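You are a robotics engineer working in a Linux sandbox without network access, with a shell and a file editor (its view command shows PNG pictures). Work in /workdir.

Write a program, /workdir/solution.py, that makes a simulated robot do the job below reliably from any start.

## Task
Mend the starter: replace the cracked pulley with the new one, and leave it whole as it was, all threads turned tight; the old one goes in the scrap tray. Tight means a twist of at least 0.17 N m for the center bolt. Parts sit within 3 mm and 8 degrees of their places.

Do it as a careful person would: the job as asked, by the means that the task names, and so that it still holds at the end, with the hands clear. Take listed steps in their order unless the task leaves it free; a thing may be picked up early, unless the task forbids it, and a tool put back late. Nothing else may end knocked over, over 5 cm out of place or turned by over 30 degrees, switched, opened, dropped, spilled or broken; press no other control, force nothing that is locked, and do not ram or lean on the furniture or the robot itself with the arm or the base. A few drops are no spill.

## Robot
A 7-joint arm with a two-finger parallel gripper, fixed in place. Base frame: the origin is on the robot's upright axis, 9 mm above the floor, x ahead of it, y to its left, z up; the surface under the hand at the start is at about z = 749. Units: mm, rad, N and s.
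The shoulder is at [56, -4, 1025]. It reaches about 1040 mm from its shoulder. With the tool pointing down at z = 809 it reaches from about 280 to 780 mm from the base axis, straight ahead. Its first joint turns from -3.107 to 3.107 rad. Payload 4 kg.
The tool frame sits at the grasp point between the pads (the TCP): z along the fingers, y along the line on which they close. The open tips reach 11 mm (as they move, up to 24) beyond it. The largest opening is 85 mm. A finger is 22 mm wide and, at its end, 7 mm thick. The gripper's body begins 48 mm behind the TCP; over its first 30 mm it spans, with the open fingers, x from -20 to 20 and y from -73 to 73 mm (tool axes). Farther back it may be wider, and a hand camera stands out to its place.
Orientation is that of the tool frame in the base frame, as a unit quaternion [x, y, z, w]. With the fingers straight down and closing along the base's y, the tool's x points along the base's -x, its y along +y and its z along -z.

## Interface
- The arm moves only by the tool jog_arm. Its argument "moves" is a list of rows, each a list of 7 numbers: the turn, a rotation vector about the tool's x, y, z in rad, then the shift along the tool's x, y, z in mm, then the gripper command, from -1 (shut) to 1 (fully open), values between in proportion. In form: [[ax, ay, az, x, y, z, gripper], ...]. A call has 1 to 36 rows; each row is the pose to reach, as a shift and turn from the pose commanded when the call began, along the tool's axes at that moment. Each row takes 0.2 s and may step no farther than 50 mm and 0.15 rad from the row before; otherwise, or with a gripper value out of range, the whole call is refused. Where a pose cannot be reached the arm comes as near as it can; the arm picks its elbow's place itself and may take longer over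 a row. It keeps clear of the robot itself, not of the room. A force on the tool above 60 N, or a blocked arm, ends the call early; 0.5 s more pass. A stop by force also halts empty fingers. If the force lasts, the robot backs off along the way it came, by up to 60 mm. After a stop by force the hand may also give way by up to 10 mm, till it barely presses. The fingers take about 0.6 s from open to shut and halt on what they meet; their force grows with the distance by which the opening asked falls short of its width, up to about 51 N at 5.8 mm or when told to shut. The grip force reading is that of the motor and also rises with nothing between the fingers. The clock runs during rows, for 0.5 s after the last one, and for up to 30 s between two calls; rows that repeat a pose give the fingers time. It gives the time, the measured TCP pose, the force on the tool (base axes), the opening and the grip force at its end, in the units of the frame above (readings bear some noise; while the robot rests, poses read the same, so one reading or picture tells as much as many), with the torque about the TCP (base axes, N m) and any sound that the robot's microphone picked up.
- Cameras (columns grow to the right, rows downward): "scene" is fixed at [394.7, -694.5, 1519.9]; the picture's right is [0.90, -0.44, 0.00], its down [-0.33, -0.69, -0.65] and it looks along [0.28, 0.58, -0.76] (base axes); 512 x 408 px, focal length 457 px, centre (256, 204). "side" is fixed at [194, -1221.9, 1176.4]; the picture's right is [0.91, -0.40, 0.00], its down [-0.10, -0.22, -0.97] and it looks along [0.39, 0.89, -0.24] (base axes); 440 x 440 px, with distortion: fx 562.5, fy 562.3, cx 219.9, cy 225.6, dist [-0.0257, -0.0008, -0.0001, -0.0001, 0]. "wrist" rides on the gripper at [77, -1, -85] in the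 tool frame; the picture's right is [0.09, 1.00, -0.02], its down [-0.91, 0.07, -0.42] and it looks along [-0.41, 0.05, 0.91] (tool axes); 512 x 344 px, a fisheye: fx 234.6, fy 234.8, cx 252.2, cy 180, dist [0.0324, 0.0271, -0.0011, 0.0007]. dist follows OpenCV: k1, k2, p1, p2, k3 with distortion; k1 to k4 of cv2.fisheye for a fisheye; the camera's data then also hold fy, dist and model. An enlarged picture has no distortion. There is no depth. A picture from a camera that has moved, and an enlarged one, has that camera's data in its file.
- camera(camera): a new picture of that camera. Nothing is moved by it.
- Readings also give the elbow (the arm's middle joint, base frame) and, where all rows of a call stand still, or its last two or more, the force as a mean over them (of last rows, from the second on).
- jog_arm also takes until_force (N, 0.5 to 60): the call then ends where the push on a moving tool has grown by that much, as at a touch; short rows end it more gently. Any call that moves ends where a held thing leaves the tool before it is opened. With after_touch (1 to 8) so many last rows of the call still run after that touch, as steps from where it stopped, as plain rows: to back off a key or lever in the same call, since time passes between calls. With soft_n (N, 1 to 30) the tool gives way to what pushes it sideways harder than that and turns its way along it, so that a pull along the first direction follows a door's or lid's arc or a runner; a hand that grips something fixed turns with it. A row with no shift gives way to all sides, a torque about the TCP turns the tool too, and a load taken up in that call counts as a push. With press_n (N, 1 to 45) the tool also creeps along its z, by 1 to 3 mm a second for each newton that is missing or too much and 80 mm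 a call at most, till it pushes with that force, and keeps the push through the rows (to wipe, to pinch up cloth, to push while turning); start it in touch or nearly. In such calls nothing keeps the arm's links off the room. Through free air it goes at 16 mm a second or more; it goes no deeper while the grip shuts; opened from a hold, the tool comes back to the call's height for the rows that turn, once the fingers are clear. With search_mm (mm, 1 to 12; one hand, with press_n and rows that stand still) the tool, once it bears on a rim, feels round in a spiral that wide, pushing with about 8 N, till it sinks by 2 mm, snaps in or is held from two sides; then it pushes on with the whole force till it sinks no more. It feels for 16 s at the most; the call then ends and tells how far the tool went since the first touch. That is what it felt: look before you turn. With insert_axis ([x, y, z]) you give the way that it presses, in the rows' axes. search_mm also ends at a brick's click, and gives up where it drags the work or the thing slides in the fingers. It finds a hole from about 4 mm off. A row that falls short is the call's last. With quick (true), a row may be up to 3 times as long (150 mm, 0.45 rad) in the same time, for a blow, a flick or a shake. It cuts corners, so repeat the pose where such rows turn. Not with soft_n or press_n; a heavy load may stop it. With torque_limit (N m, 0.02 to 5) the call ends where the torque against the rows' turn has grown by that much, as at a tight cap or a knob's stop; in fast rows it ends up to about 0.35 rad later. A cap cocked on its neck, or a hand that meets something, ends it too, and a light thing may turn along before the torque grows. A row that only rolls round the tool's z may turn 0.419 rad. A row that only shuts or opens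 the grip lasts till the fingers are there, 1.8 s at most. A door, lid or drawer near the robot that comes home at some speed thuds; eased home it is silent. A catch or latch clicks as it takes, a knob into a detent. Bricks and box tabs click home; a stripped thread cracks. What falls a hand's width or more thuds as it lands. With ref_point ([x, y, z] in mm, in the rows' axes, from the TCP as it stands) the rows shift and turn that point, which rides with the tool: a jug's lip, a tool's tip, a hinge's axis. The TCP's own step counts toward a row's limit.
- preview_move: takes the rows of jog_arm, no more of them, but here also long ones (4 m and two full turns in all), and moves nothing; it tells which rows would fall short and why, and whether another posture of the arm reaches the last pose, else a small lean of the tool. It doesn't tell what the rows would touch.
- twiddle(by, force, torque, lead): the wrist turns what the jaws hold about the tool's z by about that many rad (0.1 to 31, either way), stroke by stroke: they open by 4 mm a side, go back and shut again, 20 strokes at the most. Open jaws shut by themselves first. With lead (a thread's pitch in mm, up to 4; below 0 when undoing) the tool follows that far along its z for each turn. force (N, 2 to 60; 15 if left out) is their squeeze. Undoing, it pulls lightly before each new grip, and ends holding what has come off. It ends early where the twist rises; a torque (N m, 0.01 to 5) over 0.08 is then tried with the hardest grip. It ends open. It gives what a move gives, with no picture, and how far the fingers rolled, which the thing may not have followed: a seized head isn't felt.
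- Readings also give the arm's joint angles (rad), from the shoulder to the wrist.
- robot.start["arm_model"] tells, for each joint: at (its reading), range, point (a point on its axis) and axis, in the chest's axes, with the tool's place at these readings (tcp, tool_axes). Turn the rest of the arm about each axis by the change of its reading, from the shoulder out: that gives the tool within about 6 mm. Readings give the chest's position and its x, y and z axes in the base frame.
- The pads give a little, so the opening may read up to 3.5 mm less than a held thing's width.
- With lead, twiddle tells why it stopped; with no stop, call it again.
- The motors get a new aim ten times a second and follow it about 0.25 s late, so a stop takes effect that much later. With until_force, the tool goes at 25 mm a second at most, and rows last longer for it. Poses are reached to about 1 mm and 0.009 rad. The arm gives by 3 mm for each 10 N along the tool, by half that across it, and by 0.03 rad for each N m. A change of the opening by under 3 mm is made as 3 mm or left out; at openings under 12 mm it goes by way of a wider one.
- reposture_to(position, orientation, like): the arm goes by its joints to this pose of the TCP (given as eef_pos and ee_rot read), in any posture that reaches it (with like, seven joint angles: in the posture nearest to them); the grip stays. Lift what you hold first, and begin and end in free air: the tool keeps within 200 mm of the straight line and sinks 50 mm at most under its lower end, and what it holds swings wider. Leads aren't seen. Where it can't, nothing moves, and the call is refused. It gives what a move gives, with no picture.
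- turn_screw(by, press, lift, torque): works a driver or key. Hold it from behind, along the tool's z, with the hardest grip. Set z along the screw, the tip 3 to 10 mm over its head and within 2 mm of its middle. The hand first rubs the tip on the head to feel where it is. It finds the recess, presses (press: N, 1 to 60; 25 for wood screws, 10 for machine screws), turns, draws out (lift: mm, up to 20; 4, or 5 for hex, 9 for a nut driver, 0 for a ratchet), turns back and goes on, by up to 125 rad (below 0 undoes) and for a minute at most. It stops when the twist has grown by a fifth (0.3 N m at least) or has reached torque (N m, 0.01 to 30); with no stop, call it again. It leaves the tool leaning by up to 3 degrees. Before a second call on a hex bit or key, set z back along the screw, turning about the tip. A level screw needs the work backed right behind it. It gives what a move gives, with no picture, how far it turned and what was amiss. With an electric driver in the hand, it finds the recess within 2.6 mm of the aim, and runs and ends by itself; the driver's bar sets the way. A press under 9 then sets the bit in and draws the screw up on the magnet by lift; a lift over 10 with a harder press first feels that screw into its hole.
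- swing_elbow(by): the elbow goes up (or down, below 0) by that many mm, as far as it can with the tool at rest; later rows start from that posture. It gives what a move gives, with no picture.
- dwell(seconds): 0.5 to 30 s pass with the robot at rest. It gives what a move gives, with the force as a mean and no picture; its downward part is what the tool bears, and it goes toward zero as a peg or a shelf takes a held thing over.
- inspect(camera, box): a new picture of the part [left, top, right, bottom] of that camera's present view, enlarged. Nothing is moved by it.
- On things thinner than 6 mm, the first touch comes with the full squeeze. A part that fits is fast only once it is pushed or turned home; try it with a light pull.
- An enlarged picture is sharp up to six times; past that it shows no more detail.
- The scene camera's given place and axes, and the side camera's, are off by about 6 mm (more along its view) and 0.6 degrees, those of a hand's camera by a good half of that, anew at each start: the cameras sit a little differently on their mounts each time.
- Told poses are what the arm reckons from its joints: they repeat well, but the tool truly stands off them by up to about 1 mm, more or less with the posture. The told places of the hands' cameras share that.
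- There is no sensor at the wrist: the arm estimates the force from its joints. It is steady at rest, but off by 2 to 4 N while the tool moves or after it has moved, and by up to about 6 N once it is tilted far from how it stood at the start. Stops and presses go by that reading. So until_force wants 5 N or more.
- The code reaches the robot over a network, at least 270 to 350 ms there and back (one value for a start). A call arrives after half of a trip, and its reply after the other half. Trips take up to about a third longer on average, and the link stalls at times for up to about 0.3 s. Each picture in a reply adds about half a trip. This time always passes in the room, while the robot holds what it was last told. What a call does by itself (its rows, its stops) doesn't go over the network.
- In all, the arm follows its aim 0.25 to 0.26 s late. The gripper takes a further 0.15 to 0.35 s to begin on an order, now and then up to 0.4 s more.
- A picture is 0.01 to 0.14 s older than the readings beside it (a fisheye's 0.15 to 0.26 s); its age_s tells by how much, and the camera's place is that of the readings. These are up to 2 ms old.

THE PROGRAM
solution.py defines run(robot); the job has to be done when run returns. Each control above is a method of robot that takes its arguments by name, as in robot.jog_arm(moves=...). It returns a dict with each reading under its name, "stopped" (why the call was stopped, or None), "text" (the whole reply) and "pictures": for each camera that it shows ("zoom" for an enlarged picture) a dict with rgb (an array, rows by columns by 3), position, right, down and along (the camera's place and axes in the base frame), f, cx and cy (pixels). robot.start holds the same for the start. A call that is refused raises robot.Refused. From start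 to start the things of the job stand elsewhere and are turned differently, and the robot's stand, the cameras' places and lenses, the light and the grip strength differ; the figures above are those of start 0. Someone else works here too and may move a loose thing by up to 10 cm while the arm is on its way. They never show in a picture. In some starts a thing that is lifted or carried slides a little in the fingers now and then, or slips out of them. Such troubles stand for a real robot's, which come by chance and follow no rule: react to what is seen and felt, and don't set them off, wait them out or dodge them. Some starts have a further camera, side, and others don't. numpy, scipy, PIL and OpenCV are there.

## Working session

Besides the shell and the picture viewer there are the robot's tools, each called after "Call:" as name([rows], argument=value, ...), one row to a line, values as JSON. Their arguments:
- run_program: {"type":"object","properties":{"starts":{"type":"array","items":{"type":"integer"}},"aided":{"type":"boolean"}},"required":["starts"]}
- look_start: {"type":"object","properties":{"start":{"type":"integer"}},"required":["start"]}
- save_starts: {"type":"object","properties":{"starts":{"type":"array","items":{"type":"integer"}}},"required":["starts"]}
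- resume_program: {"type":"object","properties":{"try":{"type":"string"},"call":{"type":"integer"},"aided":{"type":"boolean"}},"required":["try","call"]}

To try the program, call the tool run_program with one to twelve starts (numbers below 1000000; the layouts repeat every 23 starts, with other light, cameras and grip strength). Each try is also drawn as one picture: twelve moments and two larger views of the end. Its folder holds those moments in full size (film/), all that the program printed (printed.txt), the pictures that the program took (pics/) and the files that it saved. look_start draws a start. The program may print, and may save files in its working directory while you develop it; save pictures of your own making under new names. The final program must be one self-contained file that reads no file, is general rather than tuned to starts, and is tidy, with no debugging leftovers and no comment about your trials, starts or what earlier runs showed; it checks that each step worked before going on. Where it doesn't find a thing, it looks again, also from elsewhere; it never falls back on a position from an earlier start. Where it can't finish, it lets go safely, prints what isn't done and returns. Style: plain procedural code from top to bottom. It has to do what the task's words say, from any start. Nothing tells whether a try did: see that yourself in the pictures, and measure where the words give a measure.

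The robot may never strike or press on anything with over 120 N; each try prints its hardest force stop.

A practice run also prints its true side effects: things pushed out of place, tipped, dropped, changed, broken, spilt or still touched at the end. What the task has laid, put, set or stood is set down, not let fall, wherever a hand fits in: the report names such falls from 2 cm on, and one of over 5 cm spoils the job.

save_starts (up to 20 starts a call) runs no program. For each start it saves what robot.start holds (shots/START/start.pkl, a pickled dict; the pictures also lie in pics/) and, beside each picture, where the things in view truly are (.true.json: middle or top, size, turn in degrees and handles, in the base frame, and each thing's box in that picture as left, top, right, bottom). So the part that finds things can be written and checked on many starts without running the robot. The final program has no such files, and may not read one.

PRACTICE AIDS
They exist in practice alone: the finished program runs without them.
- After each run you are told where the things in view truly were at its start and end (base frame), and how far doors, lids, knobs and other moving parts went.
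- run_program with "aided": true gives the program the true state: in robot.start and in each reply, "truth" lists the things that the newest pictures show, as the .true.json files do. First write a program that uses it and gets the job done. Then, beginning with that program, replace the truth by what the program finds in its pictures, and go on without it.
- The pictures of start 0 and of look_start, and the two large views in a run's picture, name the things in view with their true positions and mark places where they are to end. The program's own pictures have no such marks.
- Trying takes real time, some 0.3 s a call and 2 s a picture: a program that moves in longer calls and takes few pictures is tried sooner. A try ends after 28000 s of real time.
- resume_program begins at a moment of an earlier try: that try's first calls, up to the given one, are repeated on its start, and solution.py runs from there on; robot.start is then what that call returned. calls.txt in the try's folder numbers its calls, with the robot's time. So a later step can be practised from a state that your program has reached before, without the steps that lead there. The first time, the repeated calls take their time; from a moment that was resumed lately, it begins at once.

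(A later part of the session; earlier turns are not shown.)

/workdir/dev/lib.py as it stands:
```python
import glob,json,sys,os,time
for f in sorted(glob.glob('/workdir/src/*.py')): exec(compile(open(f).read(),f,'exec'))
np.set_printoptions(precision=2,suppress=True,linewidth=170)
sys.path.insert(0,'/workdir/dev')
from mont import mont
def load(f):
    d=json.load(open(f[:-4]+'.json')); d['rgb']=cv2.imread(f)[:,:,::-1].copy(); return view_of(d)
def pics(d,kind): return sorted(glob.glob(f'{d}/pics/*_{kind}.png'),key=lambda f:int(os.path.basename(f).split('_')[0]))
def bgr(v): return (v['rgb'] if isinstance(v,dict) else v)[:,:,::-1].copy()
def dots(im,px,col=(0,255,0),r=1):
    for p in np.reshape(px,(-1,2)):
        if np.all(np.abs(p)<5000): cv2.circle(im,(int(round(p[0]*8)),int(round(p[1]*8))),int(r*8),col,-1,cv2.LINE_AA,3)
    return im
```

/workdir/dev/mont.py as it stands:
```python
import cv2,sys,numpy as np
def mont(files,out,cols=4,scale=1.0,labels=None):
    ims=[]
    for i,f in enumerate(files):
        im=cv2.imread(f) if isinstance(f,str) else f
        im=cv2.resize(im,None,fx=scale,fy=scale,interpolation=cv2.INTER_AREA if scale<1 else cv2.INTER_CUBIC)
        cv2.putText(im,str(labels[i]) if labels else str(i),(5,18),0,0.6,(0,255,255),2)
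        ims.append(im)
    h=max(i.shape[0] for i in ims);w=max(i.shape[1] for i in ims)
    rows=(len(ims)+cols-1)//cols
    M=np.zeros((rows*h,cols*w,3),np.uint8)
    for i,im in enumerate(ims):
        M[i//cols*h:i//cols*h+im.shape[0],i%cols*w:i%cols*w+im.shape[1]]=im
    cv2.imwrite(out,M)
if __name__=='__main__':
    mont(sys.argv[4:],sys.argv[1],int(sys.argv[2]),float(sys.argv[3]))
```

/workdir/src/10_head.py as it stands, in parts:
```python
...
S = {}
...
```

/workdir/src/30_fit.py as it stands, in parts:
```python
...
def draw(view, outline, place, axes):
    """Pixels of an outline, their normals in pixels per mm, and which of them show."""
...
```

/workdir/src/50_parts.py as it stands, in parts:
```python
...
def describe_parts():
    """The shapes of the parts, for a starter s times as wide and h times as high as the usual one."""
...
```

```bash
    corners = np.array([(1, -1), (1, 1), (-1, 1), (-1, -1)]) * 77.2 * s
    describe("tray", [edge(corners[k - 1], corners[k], 21 * h) for k in range(4)], [],
             "red", arc(72 * s, 15 * h), np.pi / 2)


def pawl_seat(pulley, side):
    """Place and axes of a pawl on one of the pulley's two pins."""
    axes = pulley["axes"] @ turn(UP * np.pi * side)
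    return pulley["place"] + axes @ [35 * S["size"], 2.3 * S["size"], 16 * S["height"]], axes


def above_bench(height):
    """The z of a level of the starter, given as on the usual one."""
    return S["starter"][2] + height * S["height"]
EOF
cat > src/60_motion.py <<'EOF'


# ---------------------------------------------------------------- moving the hand

def note(reply):
    """Keeps a reply's readings. Until something better is known, the hand's aim is where it stands."""
    S["reply"] = reply
    S["tool"] = np.array(reply["eef_pos"], float), Rotation.from_quat(reply["ee_rot"]).as_matrix()
    S["place"], S["axes"] = S["tool"]
    log_reply(reply)


def follow(poses, **options):
    """Leads the tool through these poses, one to a row. Tells whether it got to the last."""
    for first in range(0, len(poses), 20):
        rows = [[*turn_of(S["axes"].T @ axes), *(place - S["place"]) @ S["axes"], S["opening"] / 42.5 - 1]
                for place, axes in poses[first:first + 20]]
        note(S["robot"].jog_arm(moves=np.array(rows).tolist(), **options))
        place, axes = poses[first + len(rows) - 1]
        if S["reply"]["stopped"] or np.linalg.norm(S["place"] - place) > 4 or "press_n" in options:
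            return False
        S["place"] = place + 0.25 * (S["place"] - place)
        S["axes"] = axes @ turn(0.25 * turn_of(axes.T @ S["axes"]))
    return True


def slide(shift, step, **options):
    count = int(np.ceil(np.linalg.norm(shift) / step + 1e-6))
    return follow([(S["place"] + shift * (k + 1) / count, S["axes"]) for k in range(count)], **options)


def set_fingers(opening):
    S["opening"] = float(np.clip(opening, 0, 85))
    follow([(S["place"], S["axes"])])


def press_down(force, rows, **options):
    follow([(S["place"], S["axes"])] * rows, press_n=force, insert_axis=(-UP @ S["axes"]).tolist(), **options)


def overreach(place, axes):
    """By how much the wrist would be too far from the shoulder, or too near."""
    distance = np.linalg.norm(place - HAND * axes[:, 2] - SHOULDER)
    return max(distance - LONGEST_ARM, SHORTEST_ARM - distance, 0.0)


def awkwardness(place, axes):
    """Next to nothing for a pose within reach that leaves room round the fingers, camera and wrist."""
    room = room_at([place, place + axes @ [60, 0, -100], place - 200 * axes[:, 2]]) - [75, 68, 50]
    roll = abs(wrap(heading(axes) - bearing(place)))
    return (5 * overreach(place, axes) + (max(45 - room.min(), 0) / 12) ** 2
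            + 0.1 * roll ** 2 + 2000 * max(roll - 2.75, 0) ** 2)


def roll_of(place, axes):
    return wrap(heading(axes) - bearing(place))


def way_to(place, axes, count, floor=None, bulge=0.0, twist=0.0):
    """Poses from the hand's aim to this one, bowed sideways by bulge and no lower than floor(place)."""
    first_yaw = bearing(S["place"]) + roll_of(S["place"], S["axes"])
    last_yaw = bearing(place) + roll_of(place, axes)
    upright = turn(-UP * first_yaw) @ S["axes"]
    leaning = turn_of(upright.T @ turn(-UP * last_yaw) @ axes)
    line = place - S["place"]
    sideways = np.cross(UP, line) / max(np.hypot(*line[:2]), 1)
    poses = []
    for share in np.arange(1, count + 1) / count:
        share -= 0.5 * np.sin(2 * np.pi * share) / (2 * np.pi)
        point = S["place"] + line * share + sideways * bulge * np.sin(np.pi * share)
        yaw = first_yaw + (last_yaw - first_yaw) * share + twist * np.sin(np.pi * share)
        poses.append((at(point, max(point[2], floor(point))) if floor else point,
                      turn(UP * yaw) @ upright @ turn(leaning * share)))
    return poses


def move(place, axes, pace=40, **way):
    for count in (2, 3, 4, 6, 8, 11, 15, 19, 25, 32, 39, 49, 59, 79, 119):
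        poses = way_to(place, axes, count, **way)
        pairs = zip([(S["place"], S["axes"])] + poses, poses)
        if all(np.linalg.norm(b[0] - a[0]) < pace and np.linalg.norm(turn_of(a[1].T @ b[1])) < 0.135
               for a, b in pairs):
            break
    return follow(poses + poses[-1:])


def detour(place, axes):
    """The bulge and twist of the way to this pose that keeps best clear of tall things."""
    def cost(way):
        poses = way_to(place, axes, 12, **way)
        return np.mean([awkwardness(*pose) for pose in poses]) + abs(way["bulge"]) / 80 + abs(way["twist"])

    straight = {"bulge": 0, "twist": 0}
    if cost(straight) < 1:
        return straight
    return min(({"bulge": bulge, "twist": twist} for bulge in range(-240, 241, 30)
                for twist in (0, -0.7, 0.7, -1.4, 1.4)), key=cost)


def travel(place, axes):
    """Takes the hand to a pose, over the top of the starter and round tall things."""
    def floor(point):
        return above_bench(BOLT_TOP) + 48 - 45 * ramp(span(point, S["starter"]), 110, 200)

    arrived = span(place, S["place"]) < 15 and abs(wrap(heading(axes) - heading(S["axes"]))) < 0.1
    if not arrived:
        over = at(place, max(place[2], floor(place)))
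        arrived = ((S["place"][2] > floor(S["place"]) - 3 or move(at(S["place"], floor(S["place"])), S["axes"]))
                   and move(over, axes, floor=floor, **detour(over, axes)))
    if not (arrived and (np.linalg.norm(place - S["place"]) < 0.5 or move(place, axes, pace=20))):
        raise RuntimeError("the arm was held up on its way")


def easiest(point, offset, yaws):
    """The best pose that has point at offset in the tool's frame, with the hand at one of yaws."""
    options = []
    for lean in LEANS:
        for yaw in yaws:
            axes = downward(yaw, lean)
            place = point - downward(yaw) @ offset
            change = abs(roll_of(place, axes) - roll_of(S["place"], S["axes"]))
            options.append((awkwardness(place, axes) + 10 * abs(lean) + 0.5 * change, place, axes))
    return min(options, key=lambda option: option[0])[1:]


def feel_height(point, margin, yaws):
    """The z at which the shut fingers meet what lies within margin of point's height."""
    S["opening"] = 0.0
    travel(*easiest(point, [0, 0, tip_length(0) + margin], yaws))
    slide(at(point - S["place"] - S["axes"][:, 2] * tip_length(0), 0), 5)
    if slide(-UP * (2 * margin + 6), 2, until_force=5):
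        raise RuntimeError("nothing was felt where a surface should be")
    log("touch", S["tool"][0], S["reply"]["ft_force"])
    press_down(6, 5)
    log("press", S["tool"][0], S["reply"]["ft_force"])
    place, axes = S["tool"]
    slide(UP * 10, 5)
    return place[2] + axes[2, 2] * tip_length(0) - abs(axes[2, 0]) * 8
EOF
cat > src/70_look.py <<'EOF'


# ---------------------------------------------------------------- looking

def hand_view(picture):
    view = dict(view_of(picture), hand=(*S["tool"], S["reply"]["opening"]), load=S["load"])
    return corrected(view, S["camera error"])


def closeup(centre, radius):
    """An enlarged picture by the hand camera of a level circle."""
    place, axes = S["tool"]
    lens = dict(S["lens"], eye=place + axes @ S["lens"]["eye"], axes=axes @ S["lens"]["axes"])
    pixels = project(lens, [centre + radius * toward(angle) for angle in ANY_YAW])
    size = np.array(lens["rgb"].shape[1::-1])
    low = np.clip(pixels.min(0), 0, size - 40)
    reply = S["robot"].inspect(camera="wrist", box=[int(v) for v in (*low, *np.clip(pixels.max(0), low + 40, size))])
    log_view(reply, hand_view(reply["pictures"]["zoom"]))
    return hand_view(reply["pictures"]["zoom"])


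def see(part, centre, half, depth):
    """Looks for the part round centre from where the hand is, and notes its pose if it shows."""
    view = closeup(centre + UP * part["face"][0, 2], part["radius"] + half + 3)
    others = [S[name] for name in PARTS if "place" in S[name] and S[name] is not part
              and S[name]["radius"] == part["radius"]]
    fits = []
    for place, axes in candidates(view, part, centre, half, depth, 3 if half < 40 else 8):
        if has_colour(view, part, place, axes) and all(span(place, other["place"]) > 8 for other in others):
            fits.append(fit_pose(view, part, place, axes, [3, 3, depth / 2, 1e-4, 1e-4, 0.1], np.eye(3)))
    place, axes, support = max(fits, key=lambda fit: fit[2], default=(centre, np.eye(3), 0))
    log_fit("see", view, part, place, axes, support, (centre, half, depth))
    if support > 0.5:
        part.update(place=place, axes=axes)
    return support > 0.5


def look_at(part, centre, half, depth, turned=0.0):
    """Takes the hand camera over centre and looks for the part there."""
    height = max(part["face"][0, 2] + 60, 1.3 * (part["radius"] + half) - 20)
    if not S["load"]:
        S["opening"] = 85.0 if part["radius"] + half > 40 else max(S["opening"], 40.0)
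    yaws = heading(S["axes"]) + (turned + np.array([-0.5, 0, 0.5, -2 * turned]) if turned else ANY_YAW)
    place, axes = easiest(centre, [55, 0, height], yaws)
    if span(place, S["starter"]) < 130:
        place[2] = max(place[2], above_bench(BOLT_TOP) + 35)
    travel(place, axes)
    return see(part, centre, half, depth)


def find(part):
    """Measures the part where it was last known to be, and searches wider if it has gone from there."""
    last = part["place"]
    if look_at(part, last, 10, 2) or look_at(part, last, 30, 15, turned=1.2):
        return
    around = [last + 130 * toward(bearing(last) + angle) for angle in (np.pi, 1.9, -1.9)]
    for centre in [last, last] + around:
        if (look_at(part, at(centre, above_bench(20)), 115, 30, turned=1.0)
                and look_at(part, part["place"], 20, 15)):
            return
    part["place"] = last
    raise RuntimeError(f"the {part['name']} is nowhere to be seen")


def see_in_hand(part):
    """Measures how the part sits in the fingers. Tells whether it could be made out."""
    tool, frame = S["tool"]
    place, axes = tool + frame @ part["held"][0], frame @ part["held"][1]
    view = dict(closeup(place + UP * part["face"][0, 2], part["radius"] + 10), load=0)
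    spin = 0.02 if part["period"] == np.pi else 0.005
    still = fit_pose(view, part, place, axes, [0.8, 0.8, 0.4, 0.003, 0.005, spin], frame)
    log_fit("held", view, part, *still, (place, axes))
    best = still
    for shift in (0, -3, 3, -6, 6):
        slid = fit_pose(view, part, place + frame[:, 0] * shift, axes, [3, 0.8, 2.5, 0.005, 0.06, 3 * spin], frame)
        if slid[2] > max(best[2], still[2] + 0.12):
            best = slid
            log_fit("slid", view, part, *slid, None)
    if best[2] > 0.45:
        part["held"] = (best[0] - tool) @ frame, frame.T @ best[1]
    return best[2] > 0.45
EOF
cat > src/80_steps.py <<'EOF'


# ---------------------------------------------------------------- getting to know the bench

def survey_pose(direction):
    return at(SHOULDER + 540 * toward(direction), 1200), downward(direction, 0.55)


def survey_from(direction):
    move(*survey_pose(direction))
    S["survey"].append(add_colours(hand_view(S["robot"].camera(camera="wrist")["pictures"]["wrist"])))


def spot_loose_thing(part, rings):
    """Finds a thing on the bench by its colours in the survey, and makes sure of it by its outline."""
    grid = level_grid(S["starter"], 700, 5)
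    for score, place in best_places(ring_score(S["survey"], rings, grid, [S["size"]]), grid, 3):
        log("spot", part["name"], score, place)
        for aside in (0, 0.3, -0.3) if score > 0.05 else ():
            survey_from(bearing(place) + aside)
            if see(part, place, 30, 30):
                part["place"] = at(part["place"], S["starter"][2])
                return True
    return False


def survey():
    """Looks over the bench from high up for the starter, the new pulley, the tray and what is in the way."""
    S["survey"] = [add_colours(view_of(S["reply"]["pictures"]["scene"]))]
    direction = bearing(spot_starter(S["survey"])[1])
    move(at(S["place"], max(S["place"][2], 1190)), S["axes"])
    place, axes = survey_pose(direction + 0.55)
    note(S["robot"].reposture_to(position=place.tolist(), orientation=Rotation.from_matrix(axes).as_quat().tolist(),
                                 like=[direction + 0.55, 0.2, 0, 1.3, 0, 1.1, 0]))
    for asides in ((0.55, 0, -0.55), (-1.0, -0.25, 0.25, 1.0)):
        for aside in asides:
            survey_from(direction + aside)
        score, S["starter"], S["size"] = spot_starter(S["survey"])
        log("starter", score, S["starter"], S["size"])
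        describe_parts()
        if (score > 0.08
                and spot_loose_thing(S["new pulley"], [("white", 46, 15), ("white", 22, 15), ("not white", 74, 15)])
                and spot_loose_thing(S["tray"], [("red", 25, 4), ("red", 64, 12), ("not red", 122, 12)])):
            map_bench()
            return
    raise RuntimeError("the starter, the new pulley and the tray were not all found")


def calibrate():
    """Sees the retainer from four sides, which tells its place, its size and how the hand camera truly sits."""
    retainer, direction = S["retainer"], bearing(S["starter"])
    centre = at(S["starter"], above_bench(RETAINER_SEAT))
    move(*survey_pose(direction))
    move(at(SHOULDER + min(span(centre, SHOULDER), 590) * toward(direction), 1130), downward(direction, 0.1))
    spread = np.array([20, 20, 20, 0.1, 3, 3, 3, 0.005, 0.005, 0.005])
    for aside in (0, 0.3, -0.3):
        sightings = []
        for roll, offset in ((0, [30, 0, 150]), (1.7, [0, 30, 75]), (0, [45, 0, 75]), (-1.7, [0, -30, 75])):
            travel(*easiest(centre, offset, direction + aside + roll * np.array([0.85, 1, 1.15])))
            if see(retainer, centre, 25, 35):
                sightings.append((retainer["place"], S["tool"][0] + S["tool"][1] @ S["lens"]["eye"], S["tool"][1]))

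        def misfit(scaled):
            shift, growth, camera_shift, camera_turn = np.split(scaled * spread, [3, 4, 7])
            return np.concatenate([(eye + axes @ camera_shift + turn(axes @ camera_turn) @ (place - eye) * (1 + growth)
                                    - centre - shift) / 0.15 for place, eye, axes in sightings] + [scaled])

        result = least_squares(misfit, np.zeros(10))
        log("calibration", len(sightings), result.cost, result.x * spread * [1, 1, 1, 100, 1, 1, 1, 1e3, 1e3, 1e3])
        if len(sightings) == 4 and result.cost < 60:
            values = result.x * spread
            retainer["place"], S["camera error"] = centre + values[:3], values[4:]
            S["starter"], S["size"] = S["starter"] + values[:3], S["size"] * (1 + values[3])
            return
    raise RuntimeError("the starter could not be measured")


def free_spot(radius):
    """The handiest bare piece of the bench for a part of this radius."""
    grid, room = S["grid"], S["to anything"]
    for place, taken in S["spots taken"] + [(S[name]["place"], S[name]["radius"]) for name in PARTS
                                            if "place" in S[name]]:
        room = np.minimum(room, np.linalg.norm(grid[..., :2] - place[:2], axis=2) - taken)
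    reach = np.linalg.norm(grid[..., :2] - SHOULDER[:2], axis=2)
    passage = np.min([room_at(grid + share * (S["starter"] - grid)) for share in (0, 0.2, 0.4, 0.6)], axis=0)
    cost = (np.linalg.norm(grid - S["starter"], axis=2) + 5 * np.maximum(radius + 50 - room, 0)
            + 4 * np.maximum(160 - passage.reshape(reach.shape), 0) + 3 * np.maximum(abs(reach - 520) - 110, 0))
    cost[(room < radius + 15) | (S["to tall"] < 85) | (abs(reach - 490) > 190)] = np.inf
    if np.isinf(cost.min()):
        raise RuntimeError("there is no room on the bench to lay a part down")
    return grid[np.unravel_index(np.argmin(cost), cost.shape)].copy()


def feel_levels():
    """Touches the retainer and the bench, which settles all heights and that of the hand camera."""
    retainer, direction = S["retainer"], bearing(S["starter"])
    brim = feel_height(retainer["place"] - (18 * S["size"] + 16) * toward(direction), 20, [direction])
    bench = feel_height(at(free_spot(20), brim - 56), 20, direction + ANY_YAW)
    S["height"], S["starter"] = (brim - bench) / (RETAINER_SEAT + 1.8), at(S["starter"], bench)
    log("levels", brim, bench, S["height"], S["size"])
    if not 0.75 < S["height"] < 1.25:
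        raise RuntimeError("the heights that were felt make no sense")
    S["camera error"][2] += retainer["place"][2] - above_bench(RETAINER_SEAT)
    retainer["place"][2] = above_bench(RETAINER_SEAT)
    S["new pulley"]["place"][2] = S["tray"]["place"][2] = bench
    S["survey"] = [corrected(view, S["camera error"]) if "hand" in view else view for view in S["survey"]]
    describe_parts()
    map_bench()


# ---------------------------------------------------------------- moving a part
# A goal is a place, a yaw (None where any will do) and how far below its entry the part's seat lies.

def carrying_height(part, point):
    """The z for a carried part's underside: low over the bench, and just clear of the starter."""
    gap = span(point, S["starter"]) - part["radius"]
    return max(np.interp(gap, [25, 60, 85], [above_bench(POST_TOP) + 9, above_bench(52) + 9, above_bench(0) + 42]),
               part.get("clearance", 0))


def goal_yaws(part, goal, grip_yaw):
    """The yaws of the hand that give the part the goal's yaw."""
    if goal["yaw"] is None:
        return bearing(goal["place"]) + ANY_YAW
    return goal["yaw"] + grip_yaw + np.arange(0, 2 * np.pi - 0.1, part["period"])


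def grip_pose(part, place, axes, grip_yaw, lean):
    """The tool's pose that holds the part when that has this pose."""
    tool_axes = axes @ downward(grip_yaw, lean)
    tips = place + axes @ (part["grip"] + UP * 7 * abs(lean))
    return tips - tool_axes[:, 2] * tip_length(part["width"]), tool_axes


def choose_grip(part, goal):
    """The yaw to the part and the lean with which to take it, and the hand's yaw at the goal."""
    def cost(place, axes, grip_yaw, lean):
        return awkwardness(*grip_pose(part, at(place, carrying_height(part, place)), axes, grip_yaw, lean))

    options = []
    for lean in LEANS:
        if options and min(options)[0] < 30 * abs(lean):
            break
        for grip_yaw in part["grip_yaws"]:
            roll = wrap(heading(part["axes"]) + grip_yaw - bearing(part["place"]))
            taking = cost(part["place"], part["axes"], grip_yaw, lean) + 30 * abs(lean)
            for yaw in goal_yaws(part, goal, grip_yaw):
                options.append((taking + cost(goal["place"], turn(UP * (yaw - grip_yaw)), grip_yaw, lean)
                                + 0.3 * abs(wrap(yaw - bearing(goal["place"])) - roll), grip_yaw, lean, yaw))
    log("grip", min(options))
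    return min(options)[1:]


def holding(part):
    return abs(S["reply"]["opening"] - part["width"]) < 2.5


def note_place(part):
    tool, frame = S["tool"]
    part.update(place=tool + frame @ part["held"][0], axes=frame @ part["held"][1])


def let_go(part):
    set_fingers(max(part["width"], S["reply"]["opening"]) + part["play"])
    S["load"] = 0
    slide(UP * 24, 6)


def take(part, grip_yaw, lean):
    """Grips the part where it was just seen. Tells whether the fingers hold something of its width."""
    place, axes = grip_pose(part, part["place"], part["axes"], grip_yaw, lean)
    S["opening"] = part["width"] + part["play"]
    travel(place + UP * 32, axes)
    if slide(place - S["place"], 4, until_force=8):
        follow([(place, axes)] * 2)
        tool, frame = S["tool"]
        offset = (part["place"] - tool) @ frame
        offset[1] = 0
        part["held"] = offset, frame.T @ part["axes"]
        set_fingers(0)
        log("took", part["name"], S["reply"]["opening"], part["width"], tool - place, S["tool"][0] - place)
        if holding(part):
            S["load"] = part["radius"]
            return True
    let_go(part)
    return False


def tool_pose_for(part, place, yaw):
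    """The tool's pose that has the held part level at this place and yaw."""
    axes = turn(UP * yaw) @ part["held"][1].T
    return place - axes @ part["held"][0], axes


def carry(part, place, yaw):
    """Lifts the held part straight off its seat and takes it over place. Tells whether it is still held."""
    note_place(part)
    below = S["place"][2] - part["place"][2]
    rise = max(carrying_height(part, part["place"]) - part["place"][2], 2)
    if slide(UP * rise, 4, until_force=20) and holding(part):
        over, axes = tool_pose_for(part, at(place, carrying_height(part, place)), yaw)
        way = detour(over, axes)
        if move(over, axes, pace=22, floor=lambda point: carrying_height(part, point) + below, **way):
            note_place(part)
            return holding(part)
    note_place(part)
    return False


def lower(part, goal, yaw):
    """Lowers the held part onto its goal, feeling for the way in. Tells whether it went all the way down."""
    place, axes = tool_pose_for(part, goal["place"], yaw)
    move(at(place, min(S["place"][2], place[2] + goal["depth"] + 7)), axes, pace=10)
    slide(at(place, place[2] - 6) - S["place"], 1.5, until_force=6)
    log("lowered", S["tool"][0] - place, S["reply"]["ft_force"])
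    for search in (0, 2, 3):
        if S["tool"][0][2] < place[2] + (1.2 if goal["depth"] else 3) or not holding(part):
            break
        if search and goal["depth"]:
            press_down(12, 10, search_mm=search)
        elif not search:
            press_down(8, 10)
        log("pressed", search, S["tool"][0] - place, S["reply"]["ft_force"])
    note_place(part)
    return S["tool"][0][2] < place[2] + (2 if goal["depth"] else 4)


def is_at(part, goal):
    log("at?", part["name"], part["place"] - goal["place"], None if goal["yaw"] is None else wrap(heading(part["axes"]) - goal["yaw"], part["period"]))
    if not goal["depth"]:
        return span(part["place"], goal["place"]) < 15 and abs(part["place"][2] - goal["place"][2]) < 5
    turned = 0 if goal["yaw"] is None else wrap(heading(part["axes"]) - goal["yaw"], part["period"])
    return span(part["place"], goal["place"]) < 2.2 and abs(part["place"][2] - goal["place"][2]) < 2 and abs(turned) < 0.1


def transfer(part, place, yaw=None, depth=0.0):
    """Takes the part to a place and sees that it lies there."""
    goal = {"place": place, "yaw": yaw, "depth": depth}
    for _ in range(7):
        find(part)
        if is_at(part, goal):
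            return
        grip_yaw, lean, hand_yaw = choose_grip(part, goal)
        if not take(part, grip_yaw, lean):
            continue
        if carry(part, place, hand_yaw - grip_yaw):
            for _ in range(3):
                see_in_hand(part)
                if lower(part, goal, hand_yaw - grip_yaw) or not holding(part):
                    break
                carry(part, place, hand_yaw - grip_yaw)
            else:
                raise RuntimeError(f"the {part['name']} would not go into its place")
        let_go(part)
    raise RuntimeError(f"the {part['name']} could not be put in its place")


# ---------------------------------------------------------------- the centre bolt

def grasp_bolt():
    """Feels for the bolt's top and sets the open fingers round its head. Gives the top's z."""
    point = at(S["starter"], above_bench(BOLT_TOP) + 4)
    top = feel_height(point, 12, heading(S["axes"]) + ANY_YAW)
    set_fingers(16 * S["size"] + 13)
    slide(at(point, top - 6 * S["size"] + tip_length(16)) - S["place"], 4, until_force=8)
    log("bolt top", top - S["starter"][2])
    return top


def loosen_bolt():
    """Undoes the bolt and leaves it standing in the retainer's hole."""
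    for _ in range(10):
        grasp_bolt()
        note(S["robot"].twiddle(by=-31, force=35, lead=-THREAD_PITCH))
        off = "come off" in (S["reply"]["stopped"] or "")
        if off:
            S["opening"] = 0.0
            slide(-UP * 14, 1, until_force=5)
        set_fingers(16 * S["size"] + 13)
        slide(UP * 24, 6)
        if off:
            return
    raise RuntimeError("the center bolt did not come loose")


def tighten_bolt():
    """Runs the bolt down until the wrist feels it tight and its head is felt to be down on the retainer."""
    tight = False
    for _ in range(10):
        top = grasp_bolt()
        if tight and top < above_bench(RETAINER_TOP) + 9.4 * S["size"] + 1.5:
            slide(UP * 24, 6)
            return
        note(S["robot"].twiddle(by=31, force=35, lead=THREAD_PITCH, torque=TIGHT_TWIST))
        tight = "torque" in (S["reply"]["stopped"] or "")
        set_fingers(16 * S["size"] + 13)
        slide(UP * 24, 6)
    raise RuntimeError("the center bolt did not come tight")
EOF
cat > src/90_run.py <<'EOF'


# ---------------------------------------------------------------- the job

def park(part):
    transfer(part, free_spot(max(part["radius"], 25)))


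def mend():
    survey()
    calibrate()
    feel_levels()
    retainer, spring, old, new = S["retainer"], S["spring"], S["old pulley"], S["new pulley"]
    housing, h = S["empty housing"], S["height"]
    loosen_bolt()
    park(retainer)
    spring["place"] = at(S["starter"], above_bench(SPRING_SEAT))
    park(spring)
    old.update(place=at(S["starter"], above_bench(PULLEY_SEAT)), grip_yaws=[0, np.pi])
    find(old)
    yaw = heading(old["axes"])
    park(old)
    housing["place"] = at(S["starter"], above_bench(PULLEY_SEAT))
    look_at(housing, housing["place"], 10, 2)
    transfer(new, at(S["starter"], above_bench(PULLEY_SEAT)), yaw, depth=(POST_TOP - PULLEY_SEAT) * h)
    swap = abs(wrap(roll_of(old["place"], old["axes"]) - roll_of(new["place"], new["axes"]))) > np.pi / 2
    for side, pawl in enumerate((S["first pawl"], S["second pawl"])):
        pawl["place"], pawl["axes"] = pawl_seat(old, side)
        place, axes = pawl_seat(new, side + swap)
        transfer(pawl, place, heading(axes), depth=10 * h)
    transfer(spring, at(S["starter"], above_bench(SPRING_SEAT)), depth=(POST_TOP - SPRING_SEAT) * h)
    transfer(retainer, at(S["starter"], above_bench(RETAINER_SEAT)), depth=(POST_TOP - RETAINER_SEAT) * h + 3)
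    tighten_bolt()
    find(S["tray"])
    old["grip_yaws"] = ANY_YAW
    transfer(old, at(S["tray"]["place"], above_bench(4)))


def run(robot):
    S.clear()
    S.update({"robot": robot, "opening": 85.0, "load": 0, "height": 1.0, "camera error": np.zeros(6),
              "spots taken": []})
    note(robot.start)
    lens = view_of(robot.start["pictures"]["wrist"])
    S["lens"] = dict(lens, eye=(lens["eye"] - S["place"]) @ S["axes"], axes=S["axes"].T @ lens["axes"])
    try:
        mend()
        print("done")
    except (RuntimeError, robot.Refused) as trouble:
        print("Not finished:", trouble)
EOF
python3 - <<'EOF'
p='/workdir/src/10_head.py'; t=open(p).read()
a=t.index('SHOULDER ='); b=t.index('S = {}')
t=t[:a]+'''UP = np.array([0.0, 0.0, 1.0])
SHOULDER = np.array([60.0, 0.0, 1025.0])
SHORTEST_ARM, LONGEST_ARM = 290.0, 726.0  # from the shoulder to the wrist
HAND = 310.0  # from the wrist to the TCP
ANY_YAW = np.arange(16) * np.pi / 8
LEANS = (0, 0.06, -0.06, 0.12, -0.12, 0.2, -0.2, 0.3, 0.4, 0.5)

# Levels of the usual starter above the bench. The one at hand is measured and they are scaled to it.
PULLEY_SEAT, RETAINER_SEAT, SPRING_SEAT, POST_TOP, RETAINER_TOP, BOLT_TOP = 25.0, 54.3, 55.0, 66.0, 68.6, 78.2
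THREAD_PITCH = 1.25
TIGHT_TWIST = 0.3  # N m
PARTS = ("retainer", "spring", "first pawl", "second pawl", "old pulley", "new pulley", "tray")

'''+t[b:]
open(p,'w').write(t)
EOF
cat > dev/logs.py <<'EOF'


import pickle
np.set_printoptions(precision=2, suppress=True, linewidth=200)
DEV = {"n": 0, "truth": [], "looks": []}
def log(*a):
    print(S.get('reply', {}).get('time_s'), *[round(float(x), 3) if isinstance(x, (float, np.floating)) else np.array(x) if isinstance(x, tuple) else x for x in a], file=open('log.txt', 'a'))
def log_reply(reply):
    ex = [l[:150] for l in reply['text'].split('\n') if not l.startswith(('chest', 'elbow', 'joint', 'time_s', 'eef_pos', 'ee_rot', 'ft_force', 'torque', 'opening', 'grip_force', 'mean force')) and 'as much as was asked' not in l]
    if ex and reply['time_s']: log('  note', ex, reply['eef_pos'], reply['opening'])
def log_map(heights, tall):
    im = cv2.applyColorMap(np.clip(heights * 0.85, 0, 255).astype(np.uint8), cv2.COLORMAP_TURBO)
    im[tall & ~ndimage.binary_erosion(tall)] = 255
    cv2.imwrite('map.png', im)
def log_view(reply, view):
    DEV["n"] += 1; DEV["truth"] = reply.get("truth", [])
NAMES = {"retainer": "pawl retainer", "spring": "friction spring", "first pawl": "starter pawl", "second pawl": "starter pawl", "old pulley": "cracked pulley", "new pulley": "new pulley", "tray": "scrap tray"}
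def log_fit(kind, view, part, place, axes, support, args):
    ts = [t for t in DEV["truth"] if t["name"] == NAMES.get(part["name"]) and "centre" in t]
    extra = []
    if ts:
        t = min(ts, key=lambda t: span(t["centre"], place))
        extra = ['err', place - at(t["centre"], t["foot_top_z"][0]), round(float(np.degrees(wrap(heading(axes) - np.radians(t["yaw"]), part["period"]))), 1) if part["period"] else '', 'tilt', t["tilt"]]
    log('#%d' % (DEV["n"] - 1), kind, part["name"], place, round(float(np.degrees(heading(axes))), 1), round(float(np.degrees(np.arccos(min(1, axes[2, 2])))), 1), 'sup', round(float(support), 2), *extra)
    with open('looks.pkl', 'ab') as f:
        pickle.dump(dict(n=DEV["n"] - 1, kind=kind, name=part["name"], place=place, axes=axes, support=support, args=args, size=S["size"], height=S["height"], truth=DEV["truth"], starter=S["starter"],
                         view={k: view[k] for k in ("eye", "axes", "f", "c", "dist", "model", "hand", "load")}), f)
EOF
cat > dev/build.sh <<'EOF'
#!/bin/bash
cd /workdir && cat src/*.py dev/logs.py > solution.py && python3 -c "import ast;ast.parse(open('solution.py').read())" && wc -l solution.py
EOF
chmod +x dev/build.sh && dev/build.sh && python3 -m pyflakes solution.py 2>&1 | head
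```

```text
1050 solution.py
python3.13: No module named pyflakes
```

Call:
run_program(starts=[0,45], aided=true)

```text
start 0: the program crashed; ended at 32 s after 14 calls; force stops 0; side effects: none; picture: runs/011_start0/film.png
truly, at the start (base frame, mm): new pulley middle [638.0, -400.0, 764.0], turned 13.0 degrees; starter pawl middle [666.0, -261.0, 795.0], turned -93.0 degrees; starter pawl middle [664.0, -189.0, 795.0], turned 87.0 degrees; pawl retainer middle [665.0, -225.0, 810.0], turned -93.0 degrees; center bolt middle [665.0, -225.0, 814.0], turned -93.0 degrees; cracked pulley middle [665.0, -225.0, 789.0], turned -93.0 degrees; scrap tray top [683.0, 38.0, 753.0], turned -73.0 degrees; brake fluid bottle middle [377.0, -152.0, 859.0], turned -39.0 degrees; scrap tray middle [683.0, 38.0, 760.0], turned -73.0 degrees
truly, at the end (base frame, mm): new pulley middle [638.0, -400.0, 764.0], turned 13.0 degrees; starter pawl middle [666.0, -261.0, 795.0], turned -93.0 degrees; starter pawl middle [664.0, -189.0, 795.0], turned 87.0 degrees; pawl retainer middle [665.0, -225.0, 810.0], turned -93.0 degrees; center bolt middle [665.0, -225.0, 814.0], turned -93.0 degrees; cracked pulley middle [665.0, -225.0, 789.0], turned -93.0 degrees; scrap tray top [683.0, 38.0, 753.0], turned -73.0 degrees
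Traceback (most recent call last):
  File "solution.py", line 1020, in run
    mend()
    ~~~~^^
  File "solution.py", line 983, in mend
    survey()
    ~~~~~~^^
  File "solution.py", line 718, in survey
    and spot_loose_thing(S["tray"], [("red", 25, 4), ("red", 64, 12), ("not red", 122, 12)])):
        ~~~~~~~~~~~~~~~~^^^^^^^^^^^^^^^^^^^^^^^^^^^^^^^^^^^^^^^^^^^^^^^^^^^^^^^^^^^^^^^^^^^^
  File "solution.py", line 696, in spot_loose_thing
    if see(part, place, 30, 30):
       ~~~^^^^^^^^^^^^^^^^^^^^^
  File "solution.py", line 624, in see
    fits.append(fit_pose(view, part, place, axes, [3, 3, depth / 2, 1e-4, 1e-4, 0.1], np.eye(3)))
                ~~~~~~~~^^^^^^^^^^^^^^^^^^^^^^^^^^^^^^^^^^^^^^^^^^^^^^^^^^^^^^^^^^^^^^^^^^^^^^^^
  File "solution.py", line 276, in fit_pose
    lever = axes @ part["grip"]
                   ~~~~^^^^^^^^
KeyError: 'grip'

start 45: the program ran to its end; ended at 138 s after 73 calls; force stops 0; side effects: none; picture: runs/011_start45/film.png
truly, at the start (base frame, mm): new pulley middle [587.0, 110.0, 756.0], turned -10.0 degrees; starter pawl middle [657.0, -206.0, 784.0], turned -88.0 degrees; starter pawl middle [650.0, -143.0, 784.0], turned 92.0 degrees; pawl retainer middle [654.0, -175.0, 798.0], turned -88.0 degrees; center bolt middle [654.0, -175.0, 801.0], turned -88.0 degrees; cracked pulley middle [654.0, -175.0, 778.0], turned -88.0 degrees; scrap tray top [615.0, -427.0, 747.0], turned -68.0 degrees
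truly, at the end (base frame, mm): new pulley middle [587.0, 110.0, 756.0], turned -10.0 degrees; starter pawl middle [657.0, -206.0, 784.0], turned -88.0 degrees; starter pawl middle [650.0, -143.0, 784.0], turned 92.0 degrees; pawl retainer middle [654.0, -175.0, 798.0], turned -88.0 degrees; center bolt middle [654.0, -175.0, 801.0], turned -88.0 degrees; cracked pulley middle [654.0, -175.0, 778.0], turned -88.0 degrees; scrap tray top [615.0, -427.0, 747.0], turned -68.0 degrees
Not finished: the starter, the new pulley and the tray were not all found
```

```bash
cd /workdir && cat > dev/ov.py <<'EOF'
from lib import *
import pickle
def looks(d):
    z=pics(d,'zoom'); out=[]
    with open(d+'/looks.pkl','rb') as f:
        while True:
            try: l=pickle.load(f)
            except EOFError: break
            l['file']=z[l['n']]; out.append(l)
    return out
def setup(l):
    S['size'],S['height'],S['starter']=l['size'],l['height'],l['starter']; describe_parts()
    return dict(l['view'],rgb=cv2.imread(l['file'])[:,:,::-1].copy()),S[l['name']]
def overlay(v,part,place,axes,r=1):
    px,_,sh=draw(v,part['outline'],place,axes); return dots(bgr(v),px[sh][::2],r=r)
def rundir(a): return sorted(glob.glob(f'/workdir/runs/*{a}'))[-1]
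if __name__=='__main__':
    L=looks(rundir(sys.argv[1])); idx=[int(a) for a in sys.argv[2:]]
    if idx: L=[l for l in L if l['n'] in idx]
    n=len(L); cols,sc=(8,.48) if n>24 else (6,.55) if n>8 else (min(n,4),.85)
    mont([overlay(*setup(l),l['place'],l['axes'],1.5 if n>8 else 1) for l in L],'/workdir/dev/a.png',cols,sc,[f"{l['n']} {l['kind']} {l['name'][:8]} {l['support']:.2f}" for l in L])
EOF
cat runs/011_start0/log.txt; head -20 runs/011_start45/log.txt; cd dev; python3 ov.py 011_start45 0 1 2 3
```

```text
20.3 starter 0.446 [ 660. -226.  764.] 0.96
20.3 spot new pulley 0.695 [ 640. -396.  764.]
25.4 #0 see new pulley [ 627.3  -395.54  785.19] 12.6 0.0 sup 0.96 err [-10.7    4.46  36.19] -0.4 tilt 0
25.4 spot tray 0.813 [685.  24. 764.]
19.1 starter 0.364 [ 654. -176.  741.] 0.91
19.1 spot new pulley 0.338 [ 359. -806.  741.]
24.7 #0 see new pulley [ 392.04 -820.21  725.21] 88.5 0.0 sup 0.13 err [-194.96 -930.21  -17.79] -81.5 tilt 0
28.1 #1 see new pulley [ 380.84 -798.6   769.68] 97.2 0.0 sup 0.1 err [-206.16 -908.6    26.68] -72.8 tilt 0
33.4 #2 see new pulley [ 394.45 -825.44  710.19] 81.6 0.0 sup 0.15 err [-192.55 -935.44  -32.81] -88.4 tilt 0
33.4 spot new pulley 0.278 [ 494. -786.  741.]
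37.8 #3 see new pulley [ 504.05 -823.88  713.2 ] -0.7 0.0 sup 0.08 err [ -82.95 -933.88  -29.8 ] 9.3 tilt 0
41.1 #4 see new pulley [ 474.83 -827.44  715.47] 97.5 0.0 sup 0.15 err [-112.17 -937.44  -27.53] -72.5 tilt 0
46.3 #5 see new pulley [ 488.14 -817.53  726.44] 1.6 0.0 sup 0.09 err [ -98.86 -927.53  -16.56] 11.6 tilt 0
46.3 spot new pulley 0.26 [ 904. -306.  741.]
54.3 #6 see new pulley [ 894.09 -325.57  765.58] 58.0 0.0 sup 0.29 err [ 307.09 -435.57   22.58] 68.0 tilt 0
57.7 #7 see new pulley [ 916.18 -350.71  710.03] 98.3 0.0 sup 0.19 err [ 329.18 -460.71  -32.97] -71.7 tilt 0
62.9 #8 see new pulley [ 898.69 -313.01  766.37] 106.9 0.0 sup 0.28 err [ 311.69 -423.01   23.37] -63.1 tilt 0
80.5 starter 0.414 [ 654. -176.  745.] 0.86
80.5 spot new pulley 0.341 [ 334. -801.  745.]
98.3 #9 see new pulley [ 314.93 -806.79  761.77] 118.9 0.0 sup 0.07 err [-272.07 -916.79   18.77] -51.1 tilt 0
101.7 #10 see new pulley [ 335.76 -803.81  759.82] 63.8 0.0 sup 0.05 err [-251.24 -913.81   16.82] 73.8 tilt 0
106.9 #11 see new pulley [ 340.77 -802.25  771.95] 82.7 0.0 sup 0.14 err [-246.23 -912.25   28.95] -87.3 tilt 0
106.9 spot new pulley 0.304 [ 489. -791.  745.]
111.3 #12 see new pulley [ 459.69 -793.93  774.67] 105.1 0.0 sup 0.13 err [-127.31 -903.93   31.67] -64.9 tilt 0
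```

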